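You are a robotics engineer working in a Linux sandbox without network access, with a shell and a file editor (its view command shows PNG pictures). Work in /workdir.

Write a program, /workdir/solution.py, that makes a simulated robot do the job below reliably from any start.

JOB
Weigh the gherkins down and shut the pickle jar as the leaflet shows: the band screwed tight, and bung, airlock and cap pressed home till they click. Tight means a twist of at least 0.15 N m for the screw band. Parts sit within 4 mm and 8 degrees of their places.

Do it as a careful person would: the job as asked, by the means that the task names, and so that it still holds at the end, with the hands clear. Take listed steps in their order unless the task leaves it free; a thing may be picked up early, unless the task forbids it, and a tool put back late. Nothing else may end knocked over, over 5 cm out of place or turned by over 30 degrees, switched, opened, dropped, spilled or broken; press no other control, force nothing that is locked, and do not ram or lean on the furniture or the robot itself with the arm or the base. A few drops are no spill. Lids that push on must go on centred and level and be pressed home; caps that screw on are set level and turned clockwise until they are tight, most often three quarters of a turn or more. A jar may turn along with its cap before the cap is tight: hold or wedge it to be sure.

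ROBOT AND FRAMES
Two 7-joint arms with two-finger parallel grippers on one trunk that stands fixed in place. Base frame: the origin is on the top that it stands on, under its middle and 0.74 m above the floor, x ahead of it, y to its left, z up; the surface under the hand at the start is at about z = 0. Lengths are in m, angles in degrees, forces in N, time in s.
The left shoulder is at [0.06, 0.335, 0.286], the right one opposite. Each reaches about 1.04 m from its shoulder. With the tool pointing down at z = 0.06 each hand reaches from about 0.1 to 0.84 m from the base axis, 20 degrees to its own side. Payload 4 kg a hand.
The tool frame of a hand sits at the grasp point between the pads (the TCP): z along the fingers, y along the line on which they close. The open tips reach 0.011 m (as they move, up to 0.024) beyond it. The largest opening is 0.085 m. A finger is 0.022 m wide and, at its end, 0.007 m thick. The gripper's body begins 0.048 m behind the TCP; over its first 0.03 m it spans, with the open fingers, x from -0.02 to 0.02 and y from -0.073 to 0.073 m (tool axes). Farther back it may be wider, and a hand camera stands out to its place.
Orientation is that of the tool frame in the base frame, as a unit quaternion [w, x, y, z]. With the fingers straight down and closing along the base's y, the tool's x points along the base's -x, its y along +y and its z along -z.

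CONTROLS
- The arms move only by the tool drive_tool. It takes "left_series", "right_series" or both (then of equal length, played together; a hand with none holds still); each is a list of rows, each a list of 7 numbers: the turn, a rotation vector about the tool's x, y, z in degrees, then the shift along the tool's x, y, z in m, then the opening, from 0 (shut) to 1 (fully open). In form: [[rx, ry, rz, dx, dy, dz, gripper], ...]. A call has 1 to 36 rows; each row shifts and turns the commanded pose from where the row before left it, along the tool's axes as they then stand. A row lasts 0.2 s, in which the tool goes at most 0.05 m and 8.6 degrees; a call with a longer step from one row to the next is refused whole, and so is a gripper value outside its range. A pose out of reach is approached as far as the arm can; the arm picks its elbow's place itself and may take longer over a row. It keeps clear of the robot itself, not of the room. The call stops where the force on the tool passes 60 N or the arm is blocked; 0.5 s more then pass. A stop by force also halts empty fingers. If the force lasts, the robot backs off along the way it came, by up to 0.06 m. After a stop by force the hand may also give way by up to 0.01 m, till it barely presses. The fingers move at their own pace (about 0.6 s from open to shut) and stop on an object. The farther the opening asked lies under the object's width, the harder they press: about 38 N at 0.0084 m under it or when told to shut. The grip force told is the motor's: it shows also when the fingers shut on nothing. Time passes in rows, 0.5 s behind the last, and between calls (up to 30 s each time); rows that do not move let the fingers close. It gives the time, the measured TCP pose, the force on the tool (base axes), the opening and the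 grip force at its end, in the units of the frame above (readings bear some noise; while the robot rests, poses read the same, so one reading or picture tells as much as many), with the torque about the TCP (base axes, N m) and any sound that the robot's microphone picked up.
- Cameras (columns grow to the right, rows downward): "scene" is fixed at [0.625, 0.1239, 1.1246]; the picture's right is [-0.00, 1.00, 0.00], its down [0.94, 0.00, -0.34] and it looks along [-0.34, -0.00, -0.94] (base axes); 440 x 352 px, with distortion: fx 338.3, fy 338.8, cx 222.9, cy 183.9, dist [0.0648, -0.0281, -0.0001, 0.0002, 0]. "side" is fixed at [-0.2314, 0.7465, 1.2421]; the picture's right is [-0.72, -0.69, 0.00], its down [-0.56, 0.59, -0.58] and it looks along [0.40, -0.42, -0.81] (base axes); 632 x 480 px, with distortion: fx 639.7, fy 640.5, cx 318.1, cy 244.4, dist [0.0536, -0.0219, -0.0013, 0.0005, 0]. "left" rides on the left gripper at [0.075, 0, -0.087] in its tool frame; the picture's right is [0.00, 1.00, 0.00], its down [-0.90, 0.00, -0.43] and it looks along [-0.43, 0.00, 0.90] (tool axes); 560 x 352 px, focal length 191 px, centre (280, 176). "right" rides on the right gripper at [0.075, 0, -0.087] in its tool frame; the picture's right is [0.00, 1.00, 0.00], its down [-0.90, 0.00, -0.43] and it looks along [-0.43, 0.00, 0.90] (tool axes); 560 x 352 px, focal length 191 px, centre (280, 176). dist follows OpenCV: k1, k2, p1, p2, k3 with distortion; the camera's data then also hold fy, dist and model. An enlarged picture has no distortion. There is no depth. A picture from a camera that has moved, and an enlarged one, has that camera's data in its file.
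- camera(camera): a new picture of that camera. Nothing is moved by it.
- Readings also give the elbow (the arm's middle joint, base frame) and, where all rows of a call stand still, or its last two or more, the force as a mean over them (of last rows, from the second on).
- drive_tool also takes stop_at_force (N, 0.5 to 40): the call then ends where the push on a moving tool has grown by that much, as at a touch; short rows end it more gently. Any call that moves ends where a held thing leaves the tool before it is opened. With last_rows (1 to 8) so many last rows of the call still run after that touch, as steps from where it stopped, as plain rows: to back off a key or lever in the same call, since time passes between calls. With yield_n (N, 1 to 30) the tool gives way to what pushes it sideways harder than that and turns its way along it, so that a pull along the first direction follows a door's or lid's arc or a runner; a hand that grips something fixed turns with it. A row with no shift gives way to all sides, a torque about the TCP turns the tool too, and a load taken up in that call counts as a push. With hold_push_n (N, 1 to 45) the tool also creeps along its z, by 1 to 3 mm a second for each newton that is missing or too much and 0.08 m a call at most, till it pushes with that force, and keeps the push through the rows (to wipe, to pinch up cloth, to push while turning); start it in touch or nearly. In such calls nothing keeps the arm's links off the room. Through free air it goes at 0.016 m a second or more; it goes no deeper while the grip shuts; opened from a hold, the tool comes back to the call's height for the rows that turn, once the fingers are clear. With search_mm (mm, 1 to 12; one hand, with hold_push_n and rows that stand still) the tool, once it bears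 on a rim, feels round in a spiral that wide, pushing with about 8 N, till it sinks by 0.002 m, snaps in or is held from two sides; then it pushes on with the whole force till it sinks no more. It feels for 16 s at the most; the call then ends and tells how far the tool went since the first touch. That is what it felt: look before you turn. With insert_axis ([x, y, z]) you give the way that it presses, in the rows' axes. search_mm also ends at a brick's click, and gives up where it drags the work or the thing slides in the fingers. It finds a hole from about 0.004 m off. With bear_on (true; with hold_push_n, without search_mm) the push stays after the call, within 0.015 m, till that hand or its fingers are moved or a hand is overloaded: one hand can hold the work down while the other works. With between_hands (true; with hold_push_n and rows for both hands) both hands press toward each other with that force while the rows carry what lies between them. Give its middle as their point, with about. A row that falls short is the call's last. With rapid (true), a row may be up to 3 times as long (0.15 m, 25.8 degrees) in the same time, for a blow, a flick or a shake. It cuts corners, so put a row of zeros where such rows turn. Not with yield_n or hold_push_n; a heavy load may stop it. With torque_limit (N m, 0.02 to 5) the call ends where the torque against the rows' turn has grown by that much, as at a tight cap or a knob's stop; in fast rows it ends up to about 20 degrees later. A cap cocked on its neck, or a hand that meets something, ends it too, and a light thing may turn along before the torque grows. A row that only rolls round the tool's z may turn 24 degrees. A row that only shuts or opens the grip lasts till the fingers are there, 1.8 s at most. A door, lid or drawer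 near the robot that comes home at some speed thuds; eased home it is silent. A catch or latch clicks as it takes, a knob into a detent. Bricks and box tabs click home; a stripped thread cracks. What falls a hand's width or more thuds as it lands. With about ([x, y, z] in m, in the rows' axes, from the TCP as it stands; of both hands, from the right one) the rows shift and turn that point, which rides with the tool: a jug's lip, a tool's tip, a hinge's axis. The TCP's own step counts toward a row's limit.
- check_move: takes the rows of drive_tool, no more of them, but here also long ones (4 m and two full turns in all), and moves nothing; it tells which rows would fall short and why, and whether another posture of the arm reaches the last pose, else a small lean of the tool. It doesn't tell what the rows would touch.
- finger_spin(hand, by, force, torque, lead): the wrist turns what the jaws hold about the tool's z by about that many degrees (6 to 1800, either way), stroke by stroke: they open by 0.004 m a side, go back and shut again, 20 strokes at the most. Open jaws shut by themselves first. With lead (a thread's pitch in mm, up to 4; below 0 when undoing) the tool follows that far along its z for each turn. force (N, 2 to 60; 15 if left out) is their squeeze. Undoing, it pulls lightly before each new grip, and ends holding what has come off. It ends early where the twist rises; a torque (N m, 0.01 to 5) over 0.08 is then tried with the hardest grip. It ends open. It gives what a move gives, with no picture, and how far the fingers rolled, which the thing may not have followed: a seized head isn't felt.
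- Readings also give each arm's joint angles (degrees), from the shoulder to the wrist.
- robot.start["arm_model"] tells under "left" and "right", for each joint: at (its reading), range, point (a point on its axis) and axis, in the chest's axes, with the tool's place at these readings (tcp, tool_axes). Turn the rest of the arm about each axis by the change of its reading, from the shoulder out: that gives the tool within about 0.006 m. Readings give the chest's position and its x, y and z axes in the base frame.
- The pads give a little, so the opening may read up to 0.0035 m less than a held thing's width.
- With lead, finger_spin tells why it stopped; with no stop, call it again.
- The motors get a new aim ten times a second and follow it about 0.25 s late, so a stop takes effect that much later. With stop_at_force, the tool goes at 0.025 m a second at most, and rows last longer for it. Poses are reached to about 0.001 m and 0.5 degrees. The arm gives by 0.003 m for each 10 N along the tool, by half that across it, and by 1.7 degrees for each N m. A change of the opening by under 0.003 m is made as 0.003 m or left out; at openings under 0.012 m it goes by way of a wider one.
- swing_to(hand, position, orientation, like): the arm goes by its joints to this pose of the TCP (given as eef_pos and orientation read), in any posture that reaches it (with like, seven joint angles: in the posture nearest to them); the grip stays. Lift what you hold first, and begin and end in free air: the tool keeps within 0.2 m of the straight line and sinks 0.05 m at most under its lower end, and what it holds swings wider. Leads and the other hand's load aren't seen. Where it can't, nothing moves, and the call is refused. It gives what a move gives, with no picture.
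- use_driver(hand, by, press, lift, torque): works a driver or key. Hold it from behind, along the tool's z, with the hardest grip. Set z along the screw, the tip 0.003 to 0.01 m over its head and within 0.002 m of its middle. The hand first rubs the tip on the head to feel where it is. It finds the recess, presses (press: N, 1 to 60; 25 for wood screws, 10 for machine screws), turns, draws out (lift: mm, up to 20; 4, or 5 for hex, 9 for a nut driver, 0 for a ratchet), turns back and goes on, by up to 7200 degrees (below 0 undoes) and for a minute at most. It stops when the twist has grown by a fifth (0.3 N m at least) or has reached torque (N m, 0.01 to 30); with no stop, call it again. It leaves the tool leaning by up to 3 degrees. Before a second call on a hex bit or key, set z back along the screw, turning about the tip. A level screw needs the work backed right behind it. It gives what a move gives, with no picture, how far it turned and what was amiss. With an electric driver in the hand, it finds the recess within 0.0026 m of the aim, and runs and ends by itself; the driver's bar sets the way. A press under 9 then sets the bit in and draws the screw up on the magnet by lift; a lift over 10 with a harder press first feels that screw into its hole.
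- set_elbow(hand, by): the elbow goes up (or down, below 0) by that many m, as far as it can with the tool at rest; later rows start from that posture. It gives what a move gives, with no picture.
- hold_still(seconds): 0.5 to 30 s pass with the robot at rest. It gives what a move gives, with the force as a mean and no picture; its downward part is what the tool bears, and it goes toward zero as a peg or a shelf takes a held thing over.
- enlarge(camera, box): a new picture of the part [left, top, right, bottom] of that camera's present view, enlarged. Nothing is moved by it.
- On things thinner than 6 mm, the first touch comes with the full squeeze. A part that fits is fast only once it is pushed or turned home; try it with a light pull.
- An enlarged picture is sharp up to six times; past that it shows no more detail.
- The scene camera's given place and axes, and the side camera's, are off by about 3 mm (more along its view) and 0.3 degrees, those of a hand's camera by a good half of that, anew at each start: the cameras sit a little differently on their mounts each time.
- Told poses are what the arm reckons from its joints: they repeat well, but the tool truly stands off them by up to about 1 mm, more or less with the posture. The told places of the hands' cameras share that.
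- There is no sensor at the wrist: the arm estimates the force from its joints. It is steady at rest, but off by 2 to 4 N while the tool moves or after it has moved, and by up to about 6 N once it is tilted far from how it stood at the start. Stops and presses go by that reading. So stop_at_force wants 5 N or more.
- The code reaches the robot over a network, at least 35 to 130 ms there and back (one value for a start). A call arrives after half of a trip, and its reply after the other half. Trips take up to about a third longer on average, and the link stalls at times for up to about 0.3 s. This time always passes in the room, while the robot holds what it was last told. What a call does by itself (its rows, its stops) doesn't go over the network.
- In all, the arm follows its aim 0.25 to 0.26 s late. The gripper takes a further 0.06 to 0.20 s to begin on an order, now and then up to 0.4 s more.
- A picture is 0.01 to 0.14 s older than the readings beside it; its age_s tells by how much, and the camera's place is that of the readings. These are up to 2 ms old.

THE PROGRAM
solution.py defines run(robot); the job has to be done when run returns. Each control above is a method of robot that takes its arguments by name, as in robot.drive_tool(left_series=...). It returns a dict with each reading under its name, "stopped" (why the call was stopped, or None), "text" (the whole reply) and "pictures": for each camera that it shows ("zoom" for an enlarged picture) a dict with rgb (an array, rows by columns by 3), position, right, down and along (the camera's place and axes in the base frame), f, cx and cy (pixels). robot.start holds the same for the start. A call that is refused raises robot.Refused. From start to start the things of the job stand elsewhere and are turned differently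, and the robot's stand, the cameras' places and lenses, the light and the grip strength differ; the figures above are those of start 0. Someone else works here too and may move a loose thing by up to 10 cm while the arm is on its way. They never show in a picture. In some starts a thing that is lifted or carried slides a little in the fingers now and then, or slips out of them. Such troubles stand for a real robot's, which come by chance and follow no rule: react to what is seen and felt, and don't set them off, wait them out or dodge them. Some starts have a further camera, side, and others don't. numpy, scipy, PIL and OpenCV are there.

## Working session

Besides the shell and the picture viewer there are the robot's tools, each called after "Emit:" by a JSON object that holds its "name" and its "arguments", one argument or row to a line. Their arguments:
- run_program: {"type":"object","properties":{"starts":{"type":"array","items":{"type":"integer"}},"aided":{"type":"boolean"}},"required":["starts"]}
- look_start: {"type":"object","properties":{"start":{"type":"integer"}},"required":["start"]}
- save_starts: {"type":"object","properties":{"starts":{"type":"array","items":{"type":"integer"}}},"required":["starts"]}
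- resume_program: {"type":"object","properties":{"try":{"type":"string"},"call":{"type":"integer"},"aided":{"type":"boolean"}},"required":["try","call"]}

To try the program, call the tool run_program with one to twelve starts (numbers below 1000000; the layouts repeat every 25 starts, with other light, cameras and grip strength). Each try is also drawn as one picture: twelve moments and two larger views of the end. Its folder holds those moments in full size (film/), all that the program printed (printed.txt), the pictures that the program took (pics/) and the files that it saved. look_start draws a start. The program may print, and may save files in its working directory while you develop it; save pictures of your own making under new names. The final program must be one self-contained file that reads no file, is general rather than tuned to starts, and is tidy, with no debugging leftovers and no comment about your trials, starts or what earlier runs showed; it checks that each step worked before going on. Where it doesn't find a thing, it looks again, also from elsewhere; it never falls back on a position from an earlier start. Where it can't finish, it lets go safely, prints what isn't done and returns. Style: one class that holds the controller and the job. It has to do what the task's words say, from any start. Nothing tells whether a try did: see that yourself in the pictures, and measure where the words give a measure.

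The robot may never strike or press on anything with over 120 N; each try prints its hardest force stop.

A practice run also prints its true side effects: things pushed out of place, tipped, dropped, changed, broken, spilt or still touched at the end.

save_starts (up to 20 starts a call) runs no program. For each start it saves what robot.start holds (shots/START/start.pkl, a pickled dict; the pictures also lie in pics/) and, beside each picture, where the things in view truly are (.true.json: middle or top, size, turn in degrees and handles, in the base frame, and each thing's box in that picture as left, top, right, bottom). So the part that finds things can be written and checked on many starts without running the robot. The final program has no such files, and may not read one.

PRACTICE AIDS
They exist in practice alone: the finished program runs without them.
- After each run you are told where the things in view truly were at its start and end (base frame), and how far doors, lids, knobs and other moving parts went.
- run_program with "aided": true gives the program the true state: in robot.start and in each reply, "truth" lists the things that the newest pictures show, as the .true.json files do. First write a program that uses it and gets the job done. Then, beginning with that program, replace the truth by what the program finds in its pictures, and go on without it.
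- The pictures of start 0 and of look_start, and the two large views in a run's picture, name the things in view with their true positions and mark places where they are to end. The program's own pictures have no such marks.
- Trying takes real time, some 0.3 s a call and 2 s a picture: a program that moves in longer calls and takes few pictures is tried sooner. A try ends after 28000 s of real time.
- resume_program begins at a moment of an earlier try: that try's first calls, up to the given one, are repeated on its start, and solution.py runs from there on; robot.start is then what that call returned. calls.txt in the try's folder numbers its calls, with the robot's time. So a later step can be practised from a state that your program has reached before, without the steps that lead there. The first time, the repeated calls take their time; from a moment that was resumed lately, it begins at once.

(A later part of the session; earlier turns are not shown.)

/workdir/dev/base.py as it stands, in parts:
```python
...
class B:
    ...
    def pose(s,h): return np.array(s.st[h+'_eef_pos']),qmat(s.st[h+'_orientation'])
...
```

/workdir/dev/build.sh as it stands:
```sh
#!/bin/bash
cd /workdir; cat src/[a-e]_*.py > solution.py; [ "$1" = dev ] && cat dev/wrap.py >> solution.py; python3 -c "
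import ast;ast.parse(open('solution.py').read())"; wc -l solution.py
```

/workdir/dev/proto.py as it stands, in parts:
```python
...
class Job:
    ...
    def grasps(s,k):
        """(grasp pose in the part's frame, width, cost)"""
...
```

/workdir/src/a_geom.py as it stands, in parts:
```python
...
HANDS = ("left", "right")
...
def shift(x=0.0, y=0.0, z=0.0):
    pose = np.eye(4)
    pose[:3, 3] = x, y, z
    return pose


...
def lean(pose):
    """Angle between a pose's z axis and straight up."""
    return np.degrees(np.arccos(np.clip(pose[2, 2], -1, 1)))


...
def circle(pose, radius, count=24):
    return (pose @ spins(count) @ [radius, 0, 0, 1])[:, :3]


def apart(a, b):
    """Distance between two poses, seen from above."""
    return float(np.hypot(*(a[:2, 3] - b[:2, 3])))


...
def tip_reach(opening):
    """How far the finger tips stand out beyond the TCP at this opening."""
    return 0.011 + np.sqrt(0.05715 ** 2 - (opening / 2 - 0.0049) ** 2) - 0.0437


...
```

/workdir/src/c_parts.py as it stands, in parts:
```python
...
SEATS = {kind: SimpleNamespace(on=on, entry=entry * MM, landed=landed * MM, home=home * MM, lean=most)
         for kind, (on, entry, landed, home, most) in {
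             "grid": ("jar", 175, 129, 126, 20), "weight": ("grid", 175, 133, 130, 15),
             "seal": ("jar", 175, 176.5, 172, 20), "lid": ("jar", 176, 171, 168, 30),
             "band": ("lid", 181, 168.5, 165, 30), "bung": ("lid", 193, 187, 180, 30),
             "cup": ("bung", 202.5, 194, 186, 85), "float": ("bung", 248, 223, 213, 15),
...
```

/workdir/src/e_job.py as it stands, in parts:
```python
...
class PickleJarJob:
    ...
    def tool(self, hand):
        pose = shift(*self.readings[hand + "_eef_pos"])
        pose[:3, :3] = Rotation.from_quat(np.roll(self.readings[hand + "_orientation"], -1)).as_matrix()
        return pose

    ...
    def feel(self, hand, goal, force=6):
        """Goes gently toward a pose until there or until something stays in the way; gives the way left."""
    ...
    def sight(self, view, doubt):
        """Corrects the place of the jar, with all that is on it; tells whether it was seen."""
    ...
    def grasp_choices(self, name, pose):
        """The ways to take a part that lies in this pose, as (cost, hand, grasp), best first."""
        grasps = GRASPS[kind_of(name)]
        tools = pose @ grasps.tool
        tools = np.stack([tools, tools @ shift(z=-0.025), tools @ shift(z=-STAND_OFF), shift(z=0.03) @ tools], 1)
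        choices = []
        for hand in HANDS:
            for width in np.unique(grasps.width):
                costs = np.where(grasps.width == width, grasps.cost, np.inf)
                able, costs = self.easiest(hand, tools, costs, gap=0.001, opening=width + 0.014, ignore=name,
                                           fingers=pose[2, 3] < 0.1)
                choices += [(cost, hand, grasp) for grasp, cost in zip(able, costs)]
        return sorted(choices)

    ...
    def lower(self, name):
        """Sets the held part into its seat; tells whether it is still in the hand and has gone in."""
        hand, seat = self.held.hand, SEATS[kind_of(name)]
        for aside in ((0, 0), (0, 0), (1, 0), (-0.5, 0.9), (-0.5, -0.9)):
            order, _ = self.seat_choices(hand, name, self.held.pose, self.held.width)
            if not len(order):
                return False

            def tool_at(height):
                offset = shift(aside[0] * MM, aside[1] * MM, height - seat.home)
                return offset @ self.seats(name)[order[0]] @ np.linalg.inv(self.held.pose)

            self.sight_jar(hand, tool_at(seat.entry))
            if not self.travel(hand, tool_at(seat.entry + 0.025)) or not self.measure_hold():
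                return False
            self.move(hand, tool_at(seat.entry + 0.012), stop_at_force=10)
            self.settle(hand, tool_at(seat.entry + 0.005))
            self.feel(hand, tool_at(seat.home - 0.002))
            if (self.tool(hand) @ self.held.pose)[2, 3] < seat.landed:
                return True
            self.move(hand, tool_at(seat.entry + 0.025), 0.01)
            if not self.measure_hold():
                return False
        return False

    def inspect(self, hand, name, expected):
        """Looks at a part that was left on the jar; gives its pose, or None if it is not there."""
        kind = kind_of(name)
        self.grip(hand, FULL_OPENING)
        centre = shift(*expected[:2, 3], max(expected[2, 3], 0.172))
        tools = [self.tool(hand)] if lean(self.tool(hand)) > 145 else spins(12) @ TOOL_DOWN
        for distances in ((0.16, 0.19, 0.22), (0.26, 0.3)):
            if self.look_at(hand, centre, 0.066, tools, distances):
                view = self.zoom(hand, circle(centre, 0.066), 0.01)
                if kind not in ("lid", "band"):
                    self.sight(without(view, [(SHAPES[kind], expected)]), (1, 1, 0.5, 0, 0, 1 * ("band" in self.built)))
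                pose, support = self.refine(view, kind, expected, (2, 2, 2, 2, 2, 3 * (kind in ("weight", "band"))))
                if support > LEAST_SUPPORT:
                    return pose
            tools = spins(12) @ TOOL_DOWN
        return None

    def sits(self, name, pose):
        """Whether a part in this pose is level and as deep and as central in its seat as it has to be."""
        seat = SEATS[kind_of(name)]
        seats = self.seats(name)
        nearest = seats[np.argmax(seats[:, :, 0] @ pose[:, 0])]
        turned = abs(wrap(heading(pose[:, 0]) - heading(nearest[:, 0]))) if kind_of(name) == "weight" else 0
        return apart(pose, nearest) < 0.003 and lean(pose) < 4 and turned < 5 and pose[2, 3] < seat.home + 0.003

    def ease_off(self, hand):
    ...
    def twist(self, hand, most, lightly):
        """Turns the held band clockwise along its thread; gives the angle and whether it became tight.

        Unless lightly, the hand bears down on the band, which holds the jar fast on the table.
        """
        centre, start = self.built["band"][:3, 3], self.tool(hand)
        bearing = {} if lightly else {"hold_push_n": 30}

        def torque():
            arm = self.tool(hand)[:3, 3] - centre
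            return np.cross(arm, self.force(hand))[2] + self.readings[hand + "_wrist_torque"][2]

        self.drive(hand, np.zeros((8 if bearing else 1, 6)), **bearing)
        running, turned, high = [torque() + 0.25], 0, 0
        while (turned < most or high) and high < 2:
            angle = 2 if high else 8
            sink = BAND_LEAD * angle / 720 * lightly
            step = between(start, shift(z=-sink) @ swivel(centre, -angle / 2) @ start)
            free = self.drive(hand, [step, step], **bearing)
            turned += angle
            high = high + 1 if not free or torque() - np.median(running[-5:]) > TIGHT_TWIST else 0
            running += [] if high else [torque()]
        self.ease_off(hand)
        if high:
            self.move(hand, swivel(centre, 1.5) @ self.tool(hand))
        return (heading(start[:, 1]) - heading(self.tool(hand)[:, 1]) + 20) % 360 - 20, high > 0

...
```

View /workdir/runs/030_start1/film.png

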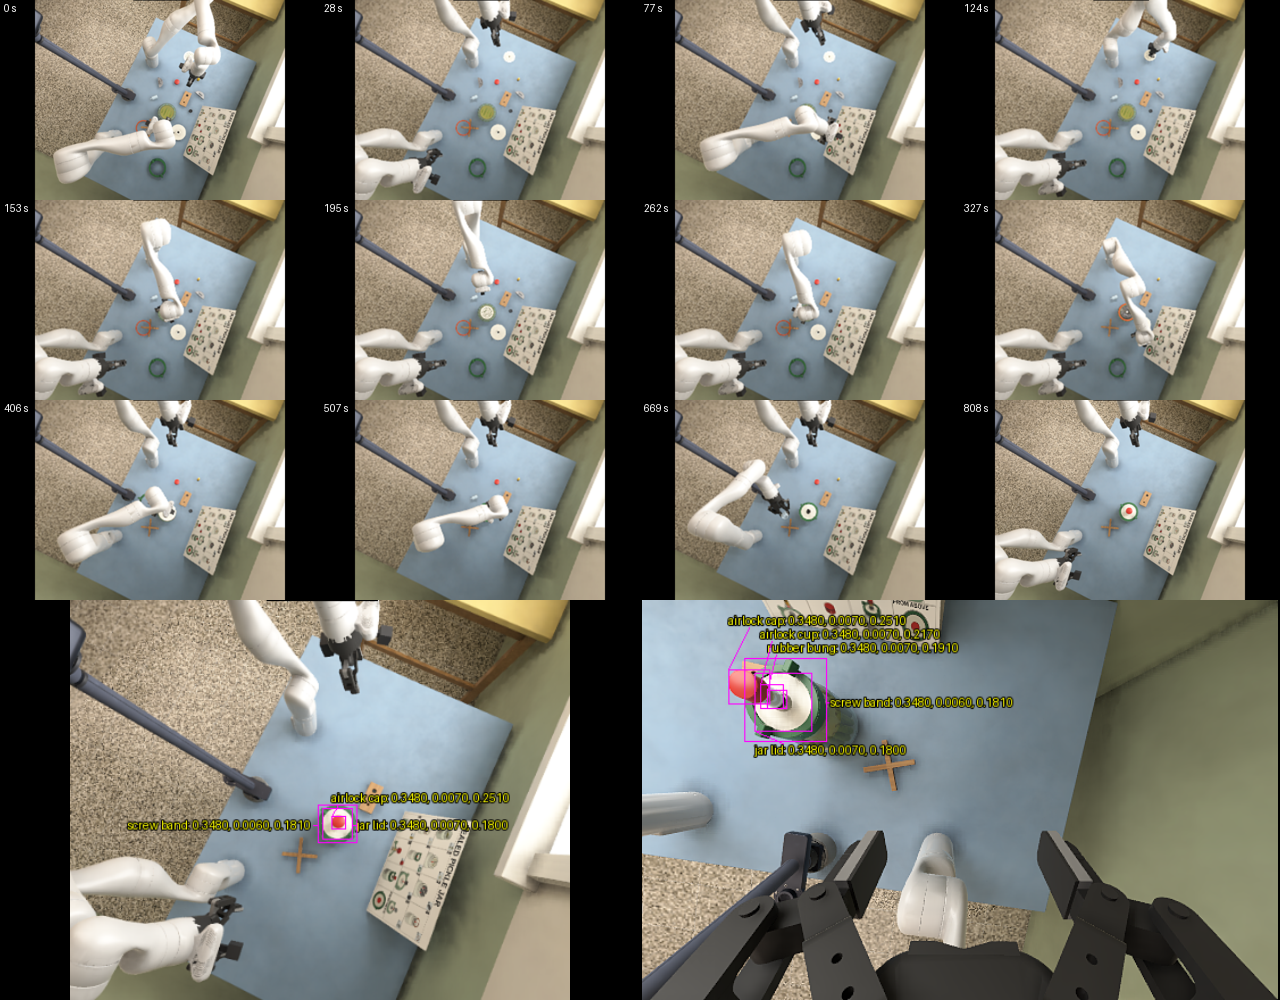

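```bash
cd /workdir; awk '$1>=160 && $1<=193' runs/030_start0/log.txt | cut -c1-170; cat tmp/ov.py; awk '$1>=334 && $1<=358' runs/030_start1/log.txt | cut -c1-170
```

```text
 160        f v160 (1, 0.4, 0.4, 0.4, 0.6, 0.7) su 0.90 [-0.4 -0.2  0.  -0.1  0.1  0.2]
 160        f v160 (5, 0.4, 5, 0.6, 8, 1) su 0.90 [-0.6 -0.2  0.1 -0.2  0.1 -0. ]
 160    = measure_hold -> True seal(339.8,100.3,200.2 y0 t0.2)T(340,100,203 f200 y178 t0)
 161       . drive l (368.1,147.9,212.3 y-30 t179.4) F [-1.7  0.1  2.5] w8.8  Mz0.06
 162       . drive l (368.5,147.9,204.7 y-30 t179.6) F [-0.9 -0.6  1.6] w8.8  Mz0.25
 163       . drive l (368.1,147.7,205.3 y-30 t179.9) F [-1.2 -0.4  0.8] w8.8  Mz0.03
 164       . drive l (368.4,148.6,205.2 y-30 t179.4) F [-1.4 -0.3  0.5] w8.8  Mz-0.06
 165       . drive l (367.9,148.2,204.9 y-30 t179.8) F [-1.7  0.3  0.2] w8.8  Mz0.03
 166        . drive l (368.1,148.2,199.0 y-30 t179.8) F [-1.5  0.2  1.5] w8.8 STOP Mz0.10
 167        . drive l (368.1,148.1,199.1 y-30 t179.7) F [-1.4 -0.4  1.9] w8.8 STOP Mz0.00
 167    = feel left -> 0.004063 (340.3,99.8,173.9 y-0 t0.3)
 167   = lower seal -> True 
 168      . drive l (368.1,148.0,199.0 y-30 t179.7) F [-1.4 -0.4  1.1] w13.6  Mz0.01
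 169      . drive l (367.6,148.3,249.5 y-30 t179.7) F [-0.4  0.4 -1. ] w13.6  Mz-0.08
 170       . drive l (367.7,148.3,249.0 y-30 t179.7) F [-0.5  0.3 -1.3] w85.1  Mz-0.09
 171       . swing l (296.8,123.9,242.3 y-30 t179.6) F [1.  0.  0.6] w85.1  [-38   6  -3 114   1  61 -12]
 173        f v173 (1, 1, 0.5, 0, 0, 0) su 0.48 [-0.9 -3.6  0.1  0.   0.   0. ]
 173    = sight -> True (339.5,96.1,0.0 y0 t0.0)T(340,100,88 f0 y-90 t0)
 173       f v173 (2, 2, 2, 2, 2, 0) su 1.00 [ 0.1 -0.3  0.3 -0.2  0.2  0. ]
 173   = inspect left seal -> (340.4,99.4,172.3 y-0 t0.3) T(340,100,174 f172 y178 t0)
 173   = sits seal -> False 
 173   { pick seal
 173    = plan seal -> (0.2405,left,195) 
 174       . drive l (297.1,124.2,242.1 y-30 t179.7) F [1.  0.  0.5] w85.1  Mz-0.04
 175       . swing l (369.5,149.6,272.2 y-30 t179.5) F [-1.1 -0.2  1.4] w85.1  [-31   9   1 103  -1  68   1]
 177        f v177 (4, 4, 4, 5, 5, 0) su 0.95 [ 0.1 -0.  -0.4 -0.  -0.4  0. ]
 177    = measure left seal -> True (340.5,99.4,171.9 y-0 t0.4)T(340,100,174 f172 y178 t0)
 177    = plan seal -> (0.317,left,195) 
 178       . drive l (369.1,149.4,272.4 y-30 t179.7) F [-1.1 -0.2  1.4] w23.5  Mz-0.20
 179       . swing l (368.8,149.3,272.3 y-30 t179.7) F [-0.1 -0.4  1.4] w23.5  [-31   9   1 103   0  67   0]
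 180        . drive l (368.7,148.7,226.6 y-30 t179.7) F [-0.2  0.5  2.2] w23.5  Mz0.07
 181         . drive l (368.6,148.7,196.1 y-30 t179.7) F [ 0.7 -0.1  1.8] w23.5  Mz0.14
 181     = feel left -> 0.0009563 
 182        . drive l (367.2,146.2,196.6 y-30 t179.2) F [-2.3 -5.6  2. ] w10.3  Mz0.16
 182    = close_on left -> True 
 183       . drive l (368.9,148.6,226.6 y-30 t179.2) F [-0.4  0.4 -0.2] w0.0  Mz-0.13
 185    = measure_hold -> False seal(340.9,98.9,201.9 y0 t0.5)T(338,115,174 f172 y-170 t0)
 186        . drive l (369.0,148.2,199.7 y-30 t179.6) F [-1.3  0.2  1.8] w0.0 STOP Mz0.05
 187        . drive l (369.1,148.4,199.8 y-30 t179.6) F [-1.1  0.6  1.4] w0.0 STOP Mz-0.03
 187    = feel left -> 0.002862 (340.5,99.0,175.3 y-0 t0.3)
 188       . drive l (369.1,148.0,200.4 y-30 t179.6) F [-0.8 -0.1  1.6] w22.9  Mz-0.07
 189       . drive l (368.5,148.3,249.3 y-30 t179.4) F [-1.4  0.2 -0.2] w22.9  Mz-0.23
 189    = plan seal -> (0.219,left,195) 
 190       . drive l (368.5,148.2,249.9 y-30 t179.6) F [-1.2  0.5  0. ] w85.1  Mz-0.14
 191       . swing l (368.4,149.2,272.4 y-30 t179.6) F [-0.4 -0.4 -0.5] w85.1  [-30   9   0 104   0  67   1]
 193        f v193 (4, 4, 4, 5, 5, 0) su 0.36 [-0.9  6.   0.4  0.6  5.3  0. ]
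 193        c seal [(0.01, [334.0, 138.0]), (0.0, [293.0, 159.0])]
 193        f v193 (4, 4, 4, 5, 5, 0) su 0.20 [ 0.1 -1.2 -0.  -0.5  0.3  0. ]
 193        f v193 (4, 4, 4, 5, 5, 0) su 0.25 [-1.3 -1.  -0.3 -3.1 -1.2  0. ]
 193    = measure left seal -> False (340.5,99.4,171.9 y-0 t0.4)T(338,115,174 f172 y-170 t0)
 193    { search seal .
# usage: ov.py run cols scale n1 n2 ... : overlays held + built models
exec(open('/workdir/dev/off.py').read())
import sys
run=sys.argv[1]; cols=int(sys.argv[2]); sc=float(sys.argv[3]); ims=[]
for n in sys.argv[4:]:
    raw=n.endswith('r'); n=n.rstrip('r')
    c=json.load(open(f'/workdir/runs/{run}/v{n}.json'))
    v=load(f'/workdir/runs/{run}/v{n}',np.array(c['cal']))
    m=[]
    if c['held']: m=[(SHAPES[kind_of(c['held'][0])],v.tool@np.array(c['held'][1]))]
    else: m=[(SHAPES[kind_of(k)],np.array(p)) for k,p in c['built'].items() if k in('lid','band','bung','cup','cap') or 'lid' not in c['built']]
    im=cv2.resize(v.rgb,None,fx=sc,fy=sc,interpolation=cv2.INTER_CUBIC) if raw else draw(v,m,sc)
    cv2.putText(im,n,(4,16),0,0.6,(255,255,0),2); ims.append(im)
sheet(ims,cols)
 334        . drive r (368.2,53.9,214.1 y64 t179.8) F [-0.5 -0.1  1.5] w26.0  Mz0.16
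 334    = feel right -> 0.0006283 
 335       . drive r (367.5,54.3,214.1 y64 t179.8) F [-2.1  0.7  2. ] w12.0  Mz0.06
 335   = close_on right -> True 
 335   { twist right 180 False
 336       . drive r (367.7,54.3,214.0 y63 t179.8) F [-6.9 -4.2 29.2] w12.0  Mz-0.09
 337       . drive r (374.9,50.0,213.8 y55 t179.7) F [-10.   -3.6  29.2] w12.0  Mz-0.35
 338       . drive r (381.7,44.7,213.4 y47 t179.5) F [-9.8 -4.7 29.5] w12.0  Mz-0.12
 339       . drive r (387.0,38.8,213.4 y40 t179.5) F [-8.6 -4.6 28.6] w12.0  Mz-0.13
 340       . drive r (392.9,31.8,213.3 y31 t179.5) F [-8.4 -3.  27.2] w12.0  Mz0.03
 341       . drive r (397.1,24.9,213.0 y24 t179.5) F [-9.3 -3.  29.4] w12.0  Mz0.10
 342       . drive r (399.7,16.8,213.0 y16 t179.4) F [-7.3 -2.5 29. ] w12.0  Mz0.10
 343       . drive r (402.4,8.6,212.8 y8 t179.4) F [-9.2 -0.6 30.6] w12.0  Mz0.11
 344       . drive r (402.9,0.0,212.6 y-0 t179.4) F [-8.7  0.1 30.8] w12.0  Mz0.15
 345       . drive r (402.0,-7.6,212.5 y-8 t179.3) F [-9.5  1.1 29.6] w12.0  Mz0.27
 346       . drive r (404.1,-11.7,212.3 y-16 t178.3) F [-1.  11.9 28. ] w12.0  Mz0.00
 347       . drive r (404.8,-13.9,212.4 y-18 t178.2) F [ 1.6 12.9 28.3] w12.0  Mz-0.03
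 348       . drive r (404.9,-16.9,212.9 y-19 t178.5) F [ 4.6 11.5 10.5] w12.0  Mz-0.45
 349       . drive r (404.3,-14.8,212.6 y-18 t178.8) F [ 1.9 10.1  9.9] w12.0  Mz-0.64
 349   = twist right -> (81.43,True) 
 350      . drive r (404.9,-13.6,212.3 y-19 t179.1) F [-0.3  0.9  0.6] w23.9  Mz-0.05
 351      . drive r (401.7,-20.9,256.4 y-17 t179.7) F [-0.8 -1.3  0.4] w23.9  Mz0.01
 352       . drive r (401.7,-20.8,256.1 y-17 t179.7) F [-0.6 -1.3  0.3] w84.9  Mz0.01
 353       . swing r (293.8,11.9,242.1 y-17 t179.8) F [0.7 0.2 0.2] w84.9  [55 18  0 97  0 65 72]
 355       f v355 (2, 2, 2, 2, 2, 3) su 0.24 [-4.7  0.1  0.1  0.4  2.9 -2.7]
 356       . swing r (271.3,-41.9,344.5 y30 t179.7) F [-0.8  0.   0.8] w84.9  [50  6  4 93  0 80 24]
 358       f v358 (2, 2, 2, 2, 2, 3) su 0.97 [ 7.1  7.   0.8 -0.4 -0.1 -2. ]
 358   = inspect right band -> (347.9,4.8,158.8 y160 t0.4) T(348,6,181 f158 y-20 t0)
 358  = tighten -> None 
 358  { fit_part bung
 358   { pick bung
 358    = plan bung -> (4.976,right,356) 
```

```bash
cd /workdir; cat > tmp/sub.py <<'E'
import sys
def sub(path, old, new):
    p='/workdir/src/'+path; s=open(p).read()
    assert s.count(old)==1, (s.count(old), old[:60])
    open(p,'w').write(s.replace(old,new))
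def rep(path, start, end, new):
    p='/workdir/src/'+path; s=open(p).read()
    assert s.count(start)==1, (s.count(start), start)
    i=s.index(start); j=s.index(end,i+1)
    open(p,'w').write(s[:i]+new+s[j:])
E
python3 - <<'E'
exec(open('/workdir/tmp/sub.py').read())
J='e_job.py'
sub(J,'''if kind not in ("lid", "band"):
                    self.sight(''','''if kind not in ("seal", "lid", "band"):
                    self.sight(''')
sub(J,'''        return apart(pose, nearest) < 0.003 and lean(pose) < 4 and turned < 5 and pose[2, 3] < seat.home + 0.003
''','''        if name == "seal" and circle(pose, 0.057)[:, 2].max() > seat.home + 0.0023:
            return False
        return apart(pose, nearest) < 0.003 and lean(pose) < 4 and turned < 5 and pose[2, 3] < seat.home + 0.003
''')
sub(J,'''            self.feel(hand, tool_at(seat.home - 0.002))
            if (self.tool(hand) @ self.held.pose)[2, 3] < seat.landed:''','''            touched = self.feel(hand, tool_at(seat.home - 0.004)) > 0.0017
            if touched and (self.tool(hand) @ self.held.pose)[2, 3] < seat.landed:''')
sub(J,'''            angle = 2 if high else 8
''','''            angle = 2 if high else 8 if lightly else 5
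''')
sub(J,'''        choices = []
        for hand in HANDS:
            for width in np.unique(grasps.width):
                costs = np.where(grasps.width == width, grasps.cost, np.inf)
''','''        tips = (tools[:, 0] @ shift(z=tip_reach(grasps.width[0])))[:, 2, 3]
        behind_lip = (name == "seal") & (0.1 < tips) & (tips < SEATS["seal"].entry)
        choices = []
        for hand in HANDS:
            for width in np.unique(grasps.width):
                costs = np.where((grasps.width == width) & ~behind_lip, grasps.cost, np.inf)
''')
E
grep -n "def circle" -A6 src/a_geom.py; grep -n "def apart" -A4 src/a_geom.py; dev/build.sh dev
```

```text
85:def circle(pose, radius, count=24):
86-    return (pose @ spins(count) @ [radius, 0, 0, 1])[:, :3]
87-
88-
89-def apart(a, b):
90-    """Distance between two poses, seen from above."""
91-    return float(np.hypot(*(a[:2, 3] - b[:2, 3])))
89:def apart(a, b):
90-    """Distance between two poses, seen from above."""
91-    return float(np.hypot(*(a[:2, 3] - b[:2, 3])))
92-
93-
1557 solution.py
```

Emit:
{"name": "run_program", "arguments": {
  "starts": [2,3,4,5,6,7],
  "aided": true
}}

```text
start 2: the program ran to its end; ended at 810 s after 579 calls; force stops 0; side effects: none; picture: runs/031_start2/film.png
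truly, at the start (base frame, m): pressing grid middle [0.227, 0.095, 0.018], turned 90.0 degrees; marble weight middle [0.302, 0.393, 0.016], turned -105.0 degrees; marble weight middle [0.362, 0.254, 0.016], turned 168.0 degrees; rubber seal middle [0.214, -0.279, 0.009], turned 77.0 degrees; jar lid middle [0.455, -0.195, 0.013], turned -90.0 degrees; airlock float middle [0.172, 0.271, 0.022], turned -111.0 degrees; screw band middle [0.582, -0.351, 0.023], turned -170.0 degrees; rubber bung middle [0.235, 0.212, 0.011], turned 69.0 degrees; airlock cup middle [0.475, 0.027, 0.018], turned 50.0 degrees; airlock cap middle [0.355, 0.149, 0.012], turned -34.0 degrees; pickle jar middle [0.34, -0.05, 0.088], turned -90.0 degrees; airlock holder middle [0.43, 0.12, 0.01], turned -90.0 degrees; leaflet middle [0.658, 0.052, 0.133], turned -92.0 degrees; seal holder middle [0.283, -0.237, 0.006], turned -69.0 degrees
truly, at the end (base frame, m): pressing grid middle [0.339, -0.047, 0.144], turned 73.0 degrees; marble weight middle [0.341, -0.073, 0.146], turned -90.0 degrees; marble weight middle [0.34, -0.019, 0.146], turned 89.0 degrees; rubber seal middle [0.339, -0.048, 0.174], turned 46.0 degrees; jar lid middle [0.339, -0.048, 0.18], turned -62.0 degrees; airlock float middle [0.338, -0.048, 0.235], turned -97.0 degrees; screw band middle [0.339, -0.049, 0.181], turned -146.0 degrees; rubber bung middle [0.339, -0.048, 0.191], turned 32.0 degrees; airlock cup middle [0.339, -0.048, 0.217], turned 92.0 degrees; airlock cap middle [0.339, -0.048, 0.251], turned -23.0 degrees
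The gherkins are weighed down and the jar is shut.

start 3: the program ran to its end; ended at 64 s after 34 calls; force stops 0; side effects: none; picture: runs/031_start3/film.png
truly, at the start (base frame, m): pressing grid middle [0.279, -0.133, 0.018], turned 32.0 degrees; marble weight middle [0.508, 0.204, 0.016], turned 80.0 degrees; marble weight middle [0.237, 0.264, 0.016], turned -57.0 degrees; rubber seal middle [0.828, 0.007, 0.002], turned 34.0 degrees; jar lid middle [0.688, 0.178, 0.013], turned 3.0 degrees; airlock float middle [0.215, -0.022, 0.022], turned 169.0 degrees; screw band middle [0.875, 0.228, 0.023], turned -61.0 degrees; rubber bung middle [0.123, 0.015, 0.011], turned -56.0 degrees; airlock cup middle [0.491, -0.137, 0.018], turned -32.0 degrees; airlock cap middle [0.128, -0.115, 0.012], turned -64.0 degrees; leaflet middle [0.541, 0.392, 0.133], turned -4.0 degrees; pickle jar middle [0.5, 0.04, 0.088], turned 0.0 degrees; airlock holder middle [0.33, 0.13, 0.01], turned 0.0 degrees; seal holder middle [0.67, -0.015, 0.006], turned 45.0 degrees
truly, at the end (base frame, m): pressing grid middle [0.279, -0.133, 0.018], turned 32.0 degrees; marble weight middle [0.508, 0.204, 0.016], turned 80.0 degrees; marble weight middle [0.237, 0.264, 0.016], turned -57.0 degrees; rubber seal middle [0.828, 0.007, 0.002], turned 34.0 degrees; jar lid middle [0.688, 0.178, 0.013], turned 3.0 degrees; airlock float middle [0.215, -0.022, 0.022], turned 169.0 degrees; screw band middle [0.875, 0.228, 0.023], turned -61.0 degrees; rubber bung middle [0.123, 0.015, 0.011], turned -56.0 degrees; airlock cup middle [0.491, -0.137, 0.018], turned -32.0 degrees; airlock cap middle [0.128, -0.115, 0.012], turned -64.0 degrees; pickle jar middle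 [0.5, 0.04, 0.088], turned 0.0 degrees; airlock holder middle [0.33, 0.13, 0.01], turned 0.0 degrees; seal holder middle [0.67, -0.015, 0.006], turned 45.0 degrees; leaflet middle [0.541, 0.392, 0.133], turned -4.0 degrees
Stopped: the left arm has no free way back
Stopped: the left arm has no free way back
Not done: grid, weight 1, weight 2, seal, lid, band, bung, cup, float, cap

start 4: the program ran to its end; ended at 622 s after 399 calls; force stops 0; side effects: pj bung is still touched; picture: runs/031_start4/film.png
truly, at the start (base frame, m): pressing grid middle [0.311, -0.166, 0.018], turned -132.0 degrees; marble weight middle [0.175, 0.267, 0.016], turned 136.0 degrees; marble weight middle [0.357, -0.035, 0.016], turned -24.0 degrees; rubber seal middle [0.684, -0.014, 0.014], turned 160.0 degrees; jar lid middle [0.66, 0.162, 0.013], turned 4.0 degrees; airlock float middle [0.281, -0.006, 0.022], turned 168.0 degrees; screw band middle [0.944, 0.049, 0.023], turned -66.0 degrees; rubber bung middle [0.36, 0.313, 0.011], turned 106.0 degrees; airlock cup middle [0.031, 0.109, 0.018], turned -155.0 degrees; airlock cap middle [0.172, 0.079, 0.012], turned 60.0 degrees; pickle jar middle [0.5, 0.04, 0.088], turned 0.0 degrees; airlock holder middle [0.33, 0.13, 0.01], turned 0.0 degrees; leaflet middle [0.612, 0.389, 0.133], turned 1.0 degrees; seal holder middle [0.67, -0.015, 0.006], turned 45.0 degrees
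truly, at the end (base frame, m): pressing grid middle [0.501, 0.039, 0.144], turned -118.0 degrees; marble weight middle [0.475, 0.04, 0.146], turned -180.0 degrees; marble weight middle [0.529, 0.04, 0.146], turned 0.0 degrees; rubber seal middle [0.502, 0.039, 0.174], turned -143.0 degrees; jar lid middle [0.502, 0.039, 0.18], turned -12.0 degrees; airlock float middle [0.281, -0.006, 0.022], turned 168.0 degrees; screw band middle [0.502, 0.039, 0.181], turned -70.0 degrees; rubber bung middle [0.359, 0.313, 0.041], turned 106.0 degrees; airlock cup middle [0.031, 0.109, 0.018], turned -155.0 degrees; airlock cap middle [0.172, 0.079, 0.012], turned 60.0 degrees; airlock holder middle [0.33, 0.13, 0.01], turned 0.0 degrees; leaflet middle [0.612, 0.389, 0.133], turned 1.0 degrees; pickle jar middle [0.502, 0.039, 0.088], turned -1.0 degrees
Stopped: the jar could not be made out
Stopped: there is no free place for the bung
Not done: bung, cup, float, cap

start 5: the program ran to its end; ended at 184 s after 109 calls; force stops 0; side effects: none; picture: runs/031_start5/film.png
truly, at the start (base frame, m): pressing grid middle [0.223, 0.13, 0.018], turned 48.0 degrees; marble weight middle [0.494, 0.386, 0.016], turned -6.0 degrees; marble weight middle [0.338, 0.403, 0.016], turned -173.0 degrees; rubber seal middle [0.24, -0.406, 0.002], turned -155.0 degrees; jar lid middle [0.405, -0.195, 0.013], turned -90.0 degrees; airlock float middle [0.187, -0.078, 0.022], turned -69.0 degrees; screw band middle [0.443, -0.365, 0.023], turned -95.0 degrees; rubber bung middle [0.144, 0.314, 0.011], turned -76.0 degrees; airlock cup middle [0.496, 0.263, 0.018], turned -53.0 degrees; airlock cap middle [0.301, 0.303, 0.012], turned -51.0 degrees; pickle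 jar middle [0.29, -0.05, 0.088], turned -90.0 degrees; airlock holder middle [0.38, 0.12, 0.01], turned -90.0 degrees; leaflet middle [0.614, -0.024, 0.133], turned -95.0 degrees; seal holder middle [0.235, -0.22, 0.006], turned -45.0 degrees
truly, at the end (base frame, m): pressing grid middle [0.29, -0.052, 0.144], turned 18.0 degrees; marble weight middle [0.501, 0.385, 0.016], turned 18.0 degrees; marble weight middle [0.29, -0.024, 0.146], turned 90.0 degrees; rubber seal middle [0.24, -0.406, 0.002], turned -155.0 degrees; jar lid middle [0.405, -0.195, 0.013], turned -90.0 degrees; airlock float middle [0.187, -0.078, 0.022], turned -69.0 degrees; screw band middle [0.443, -0.365, 0.023], turned -95.0 degrees; rubber bung middle [0.144, 0.314, 0.011], turned -76.0 degrees; airlock cup middle [0.496, 0.263, 0.018], turned -53.0 degrees; airlock cap middle [0.301, 0.303, 0.012], turned -51.0 degrees
Stopped: the left arm was stopped on its way
Not done: weight 2, seal, lid, band, bung, cup, float, cap

start 6: the program ran to its end; ended at 851 s after 553 calls; force stops 0; side effects: none; picture: runs/031_start6/film.png
truly, at the start (base frame, m): pressing grid middle [0.299, -0.199, 0.018], turned -163.0 degrees; marble weight middle [0.167, 0.002, 0.016], turned -100.0 degrees; marble weight middle [0.214, 0.146, 0.016], turned -18.0 degrees; rubber seal middle [0.78, -0.129, 0.002], turned 132.0 degrees; jar lid middle [0.67, 0.19, 0.013], turned 160.0 degrees; airlock float middle [0.198, -0.222, 0.022], turned -32.0 degrees; screw band middle [0.884, 0.219, 0.023], turned -177.0 degrees; rubber bung middle [0.33, 0.237, 0.011], turned 91.0 degrees; airlock cup middle [0.279, -0.018, 0.018], turned 132.0 degrees; airlock cap middle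 [0.429, -0.145, 0.012], turned -103.0 degrees; leaflet middle [0.444, 0.394, 0.133], turned 1.0 degrees; pickle jar middle [0.5, 0.04, 0.088], turned 0.0 degrees; airlock holder middle [0.33, 0.13, 0.01], turned 0.0 degrees
truly, at the end (base frame, m): pressing grid middle [0.504, 0.042, 0.144], turned -153.0 degrees; marble weight middle [0.476, 0.044, 0.146], turned 177.0 degrees; marble weight middle [0.533, 0.041, 0.146], turned -3.0 degrees; rubber seal middle [0.505, 0.041, 0.174], turned -120.0 degrees; jar lid middle [0.505, 0.041, 0.18], turned 141.0 degrees; airlock float middle [0.504, 0.043, 0.235], turned 27.0 degrees; screw band middle [0.505, 0.042, 0.181], turned 136.0 degrees; rubber bung middle [0.505, 0.041, 0.192], turned 54.0 degrees; airlock cup middle [0.505, 0.041, 0.217], turned -155.0 degrees; airlock cap middle [0.505, 0.042, 0.251], turned -89.0 degrees
The gherkins are weighed down and the jar is shut.

start 7: the program ran to its end; ended at 735 s after 503 calls; force stops 0; side effects: none; picture: runs/031_start7/film.png
truly, at the start (base frame, m): pressing grid middle [0.151, 0.161, 0.018], turned -142.0 degrees; marble weight middle [0.351, 0.368, 0.016], turned 173.0 degrees; marble weight middle [0.598, 0.342, 0.016], turned 130.0 degrees; rubber seal middle [0.298, -0.217, 0.002], turned 56.0 degrees; jar lid middle [0.495, -0.013, 0.013], turned -96.0 degrees; airlock float middle [0.164, 0.338, 0.022], turned 15.0 degrees; screw band middle [0.503, -0.323, 0.023], turned -78.0 degrees; rubber bung middle [0.461, 0.09, 0.011], turned 73.0 degrees; airlock cup middle [0.493, 0.159, 0.018], turned -72.0 degrees; airlock cap middle [0.436, 0.399, 0.012], turned -45.0 degrees; pickle jar middle [0.34, 0.1,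 0.088], turned -90.0 degrees; airlock holder middle [0.43, 0.27, 0.01], turned -90.0 degrees; seal holder middle [0.285, -0.07, 0.006], turned -45.0 degrees
truly, at the end (base frame, m): pressing grid middle [0.34, 0.109, 0.144], turned 179.0 degrees; marble weight middle [0.335, 0.082, 0.146], turned -100.0 degrees; marble weight middle [0.344, 0.137, 0.146], turned 81.0 degrees; rubber seal middle [0.339, 0.11, 0.174], turned 32.0 degrees; jar lid middle [0.339, 0.111, 0.18], turned -105.0 degrees; airlock float middle [0.164, 0.337, 0.022], turned 15.0 degrees; screw band middle [0.34, 0.11, 0.181], turned 41.0 degrees; rubber bung middle [0.339, 0.111, 0.191], turned 84.0 degrees; airlock cup middle [0.339, 0.11, 0.217], turned -104.0 degrees; airlock cap middle [0.436, 0.399, 0.012], turned -45.0 degrees
Stopped: the float could not be picked up
Not done: float, cap
```

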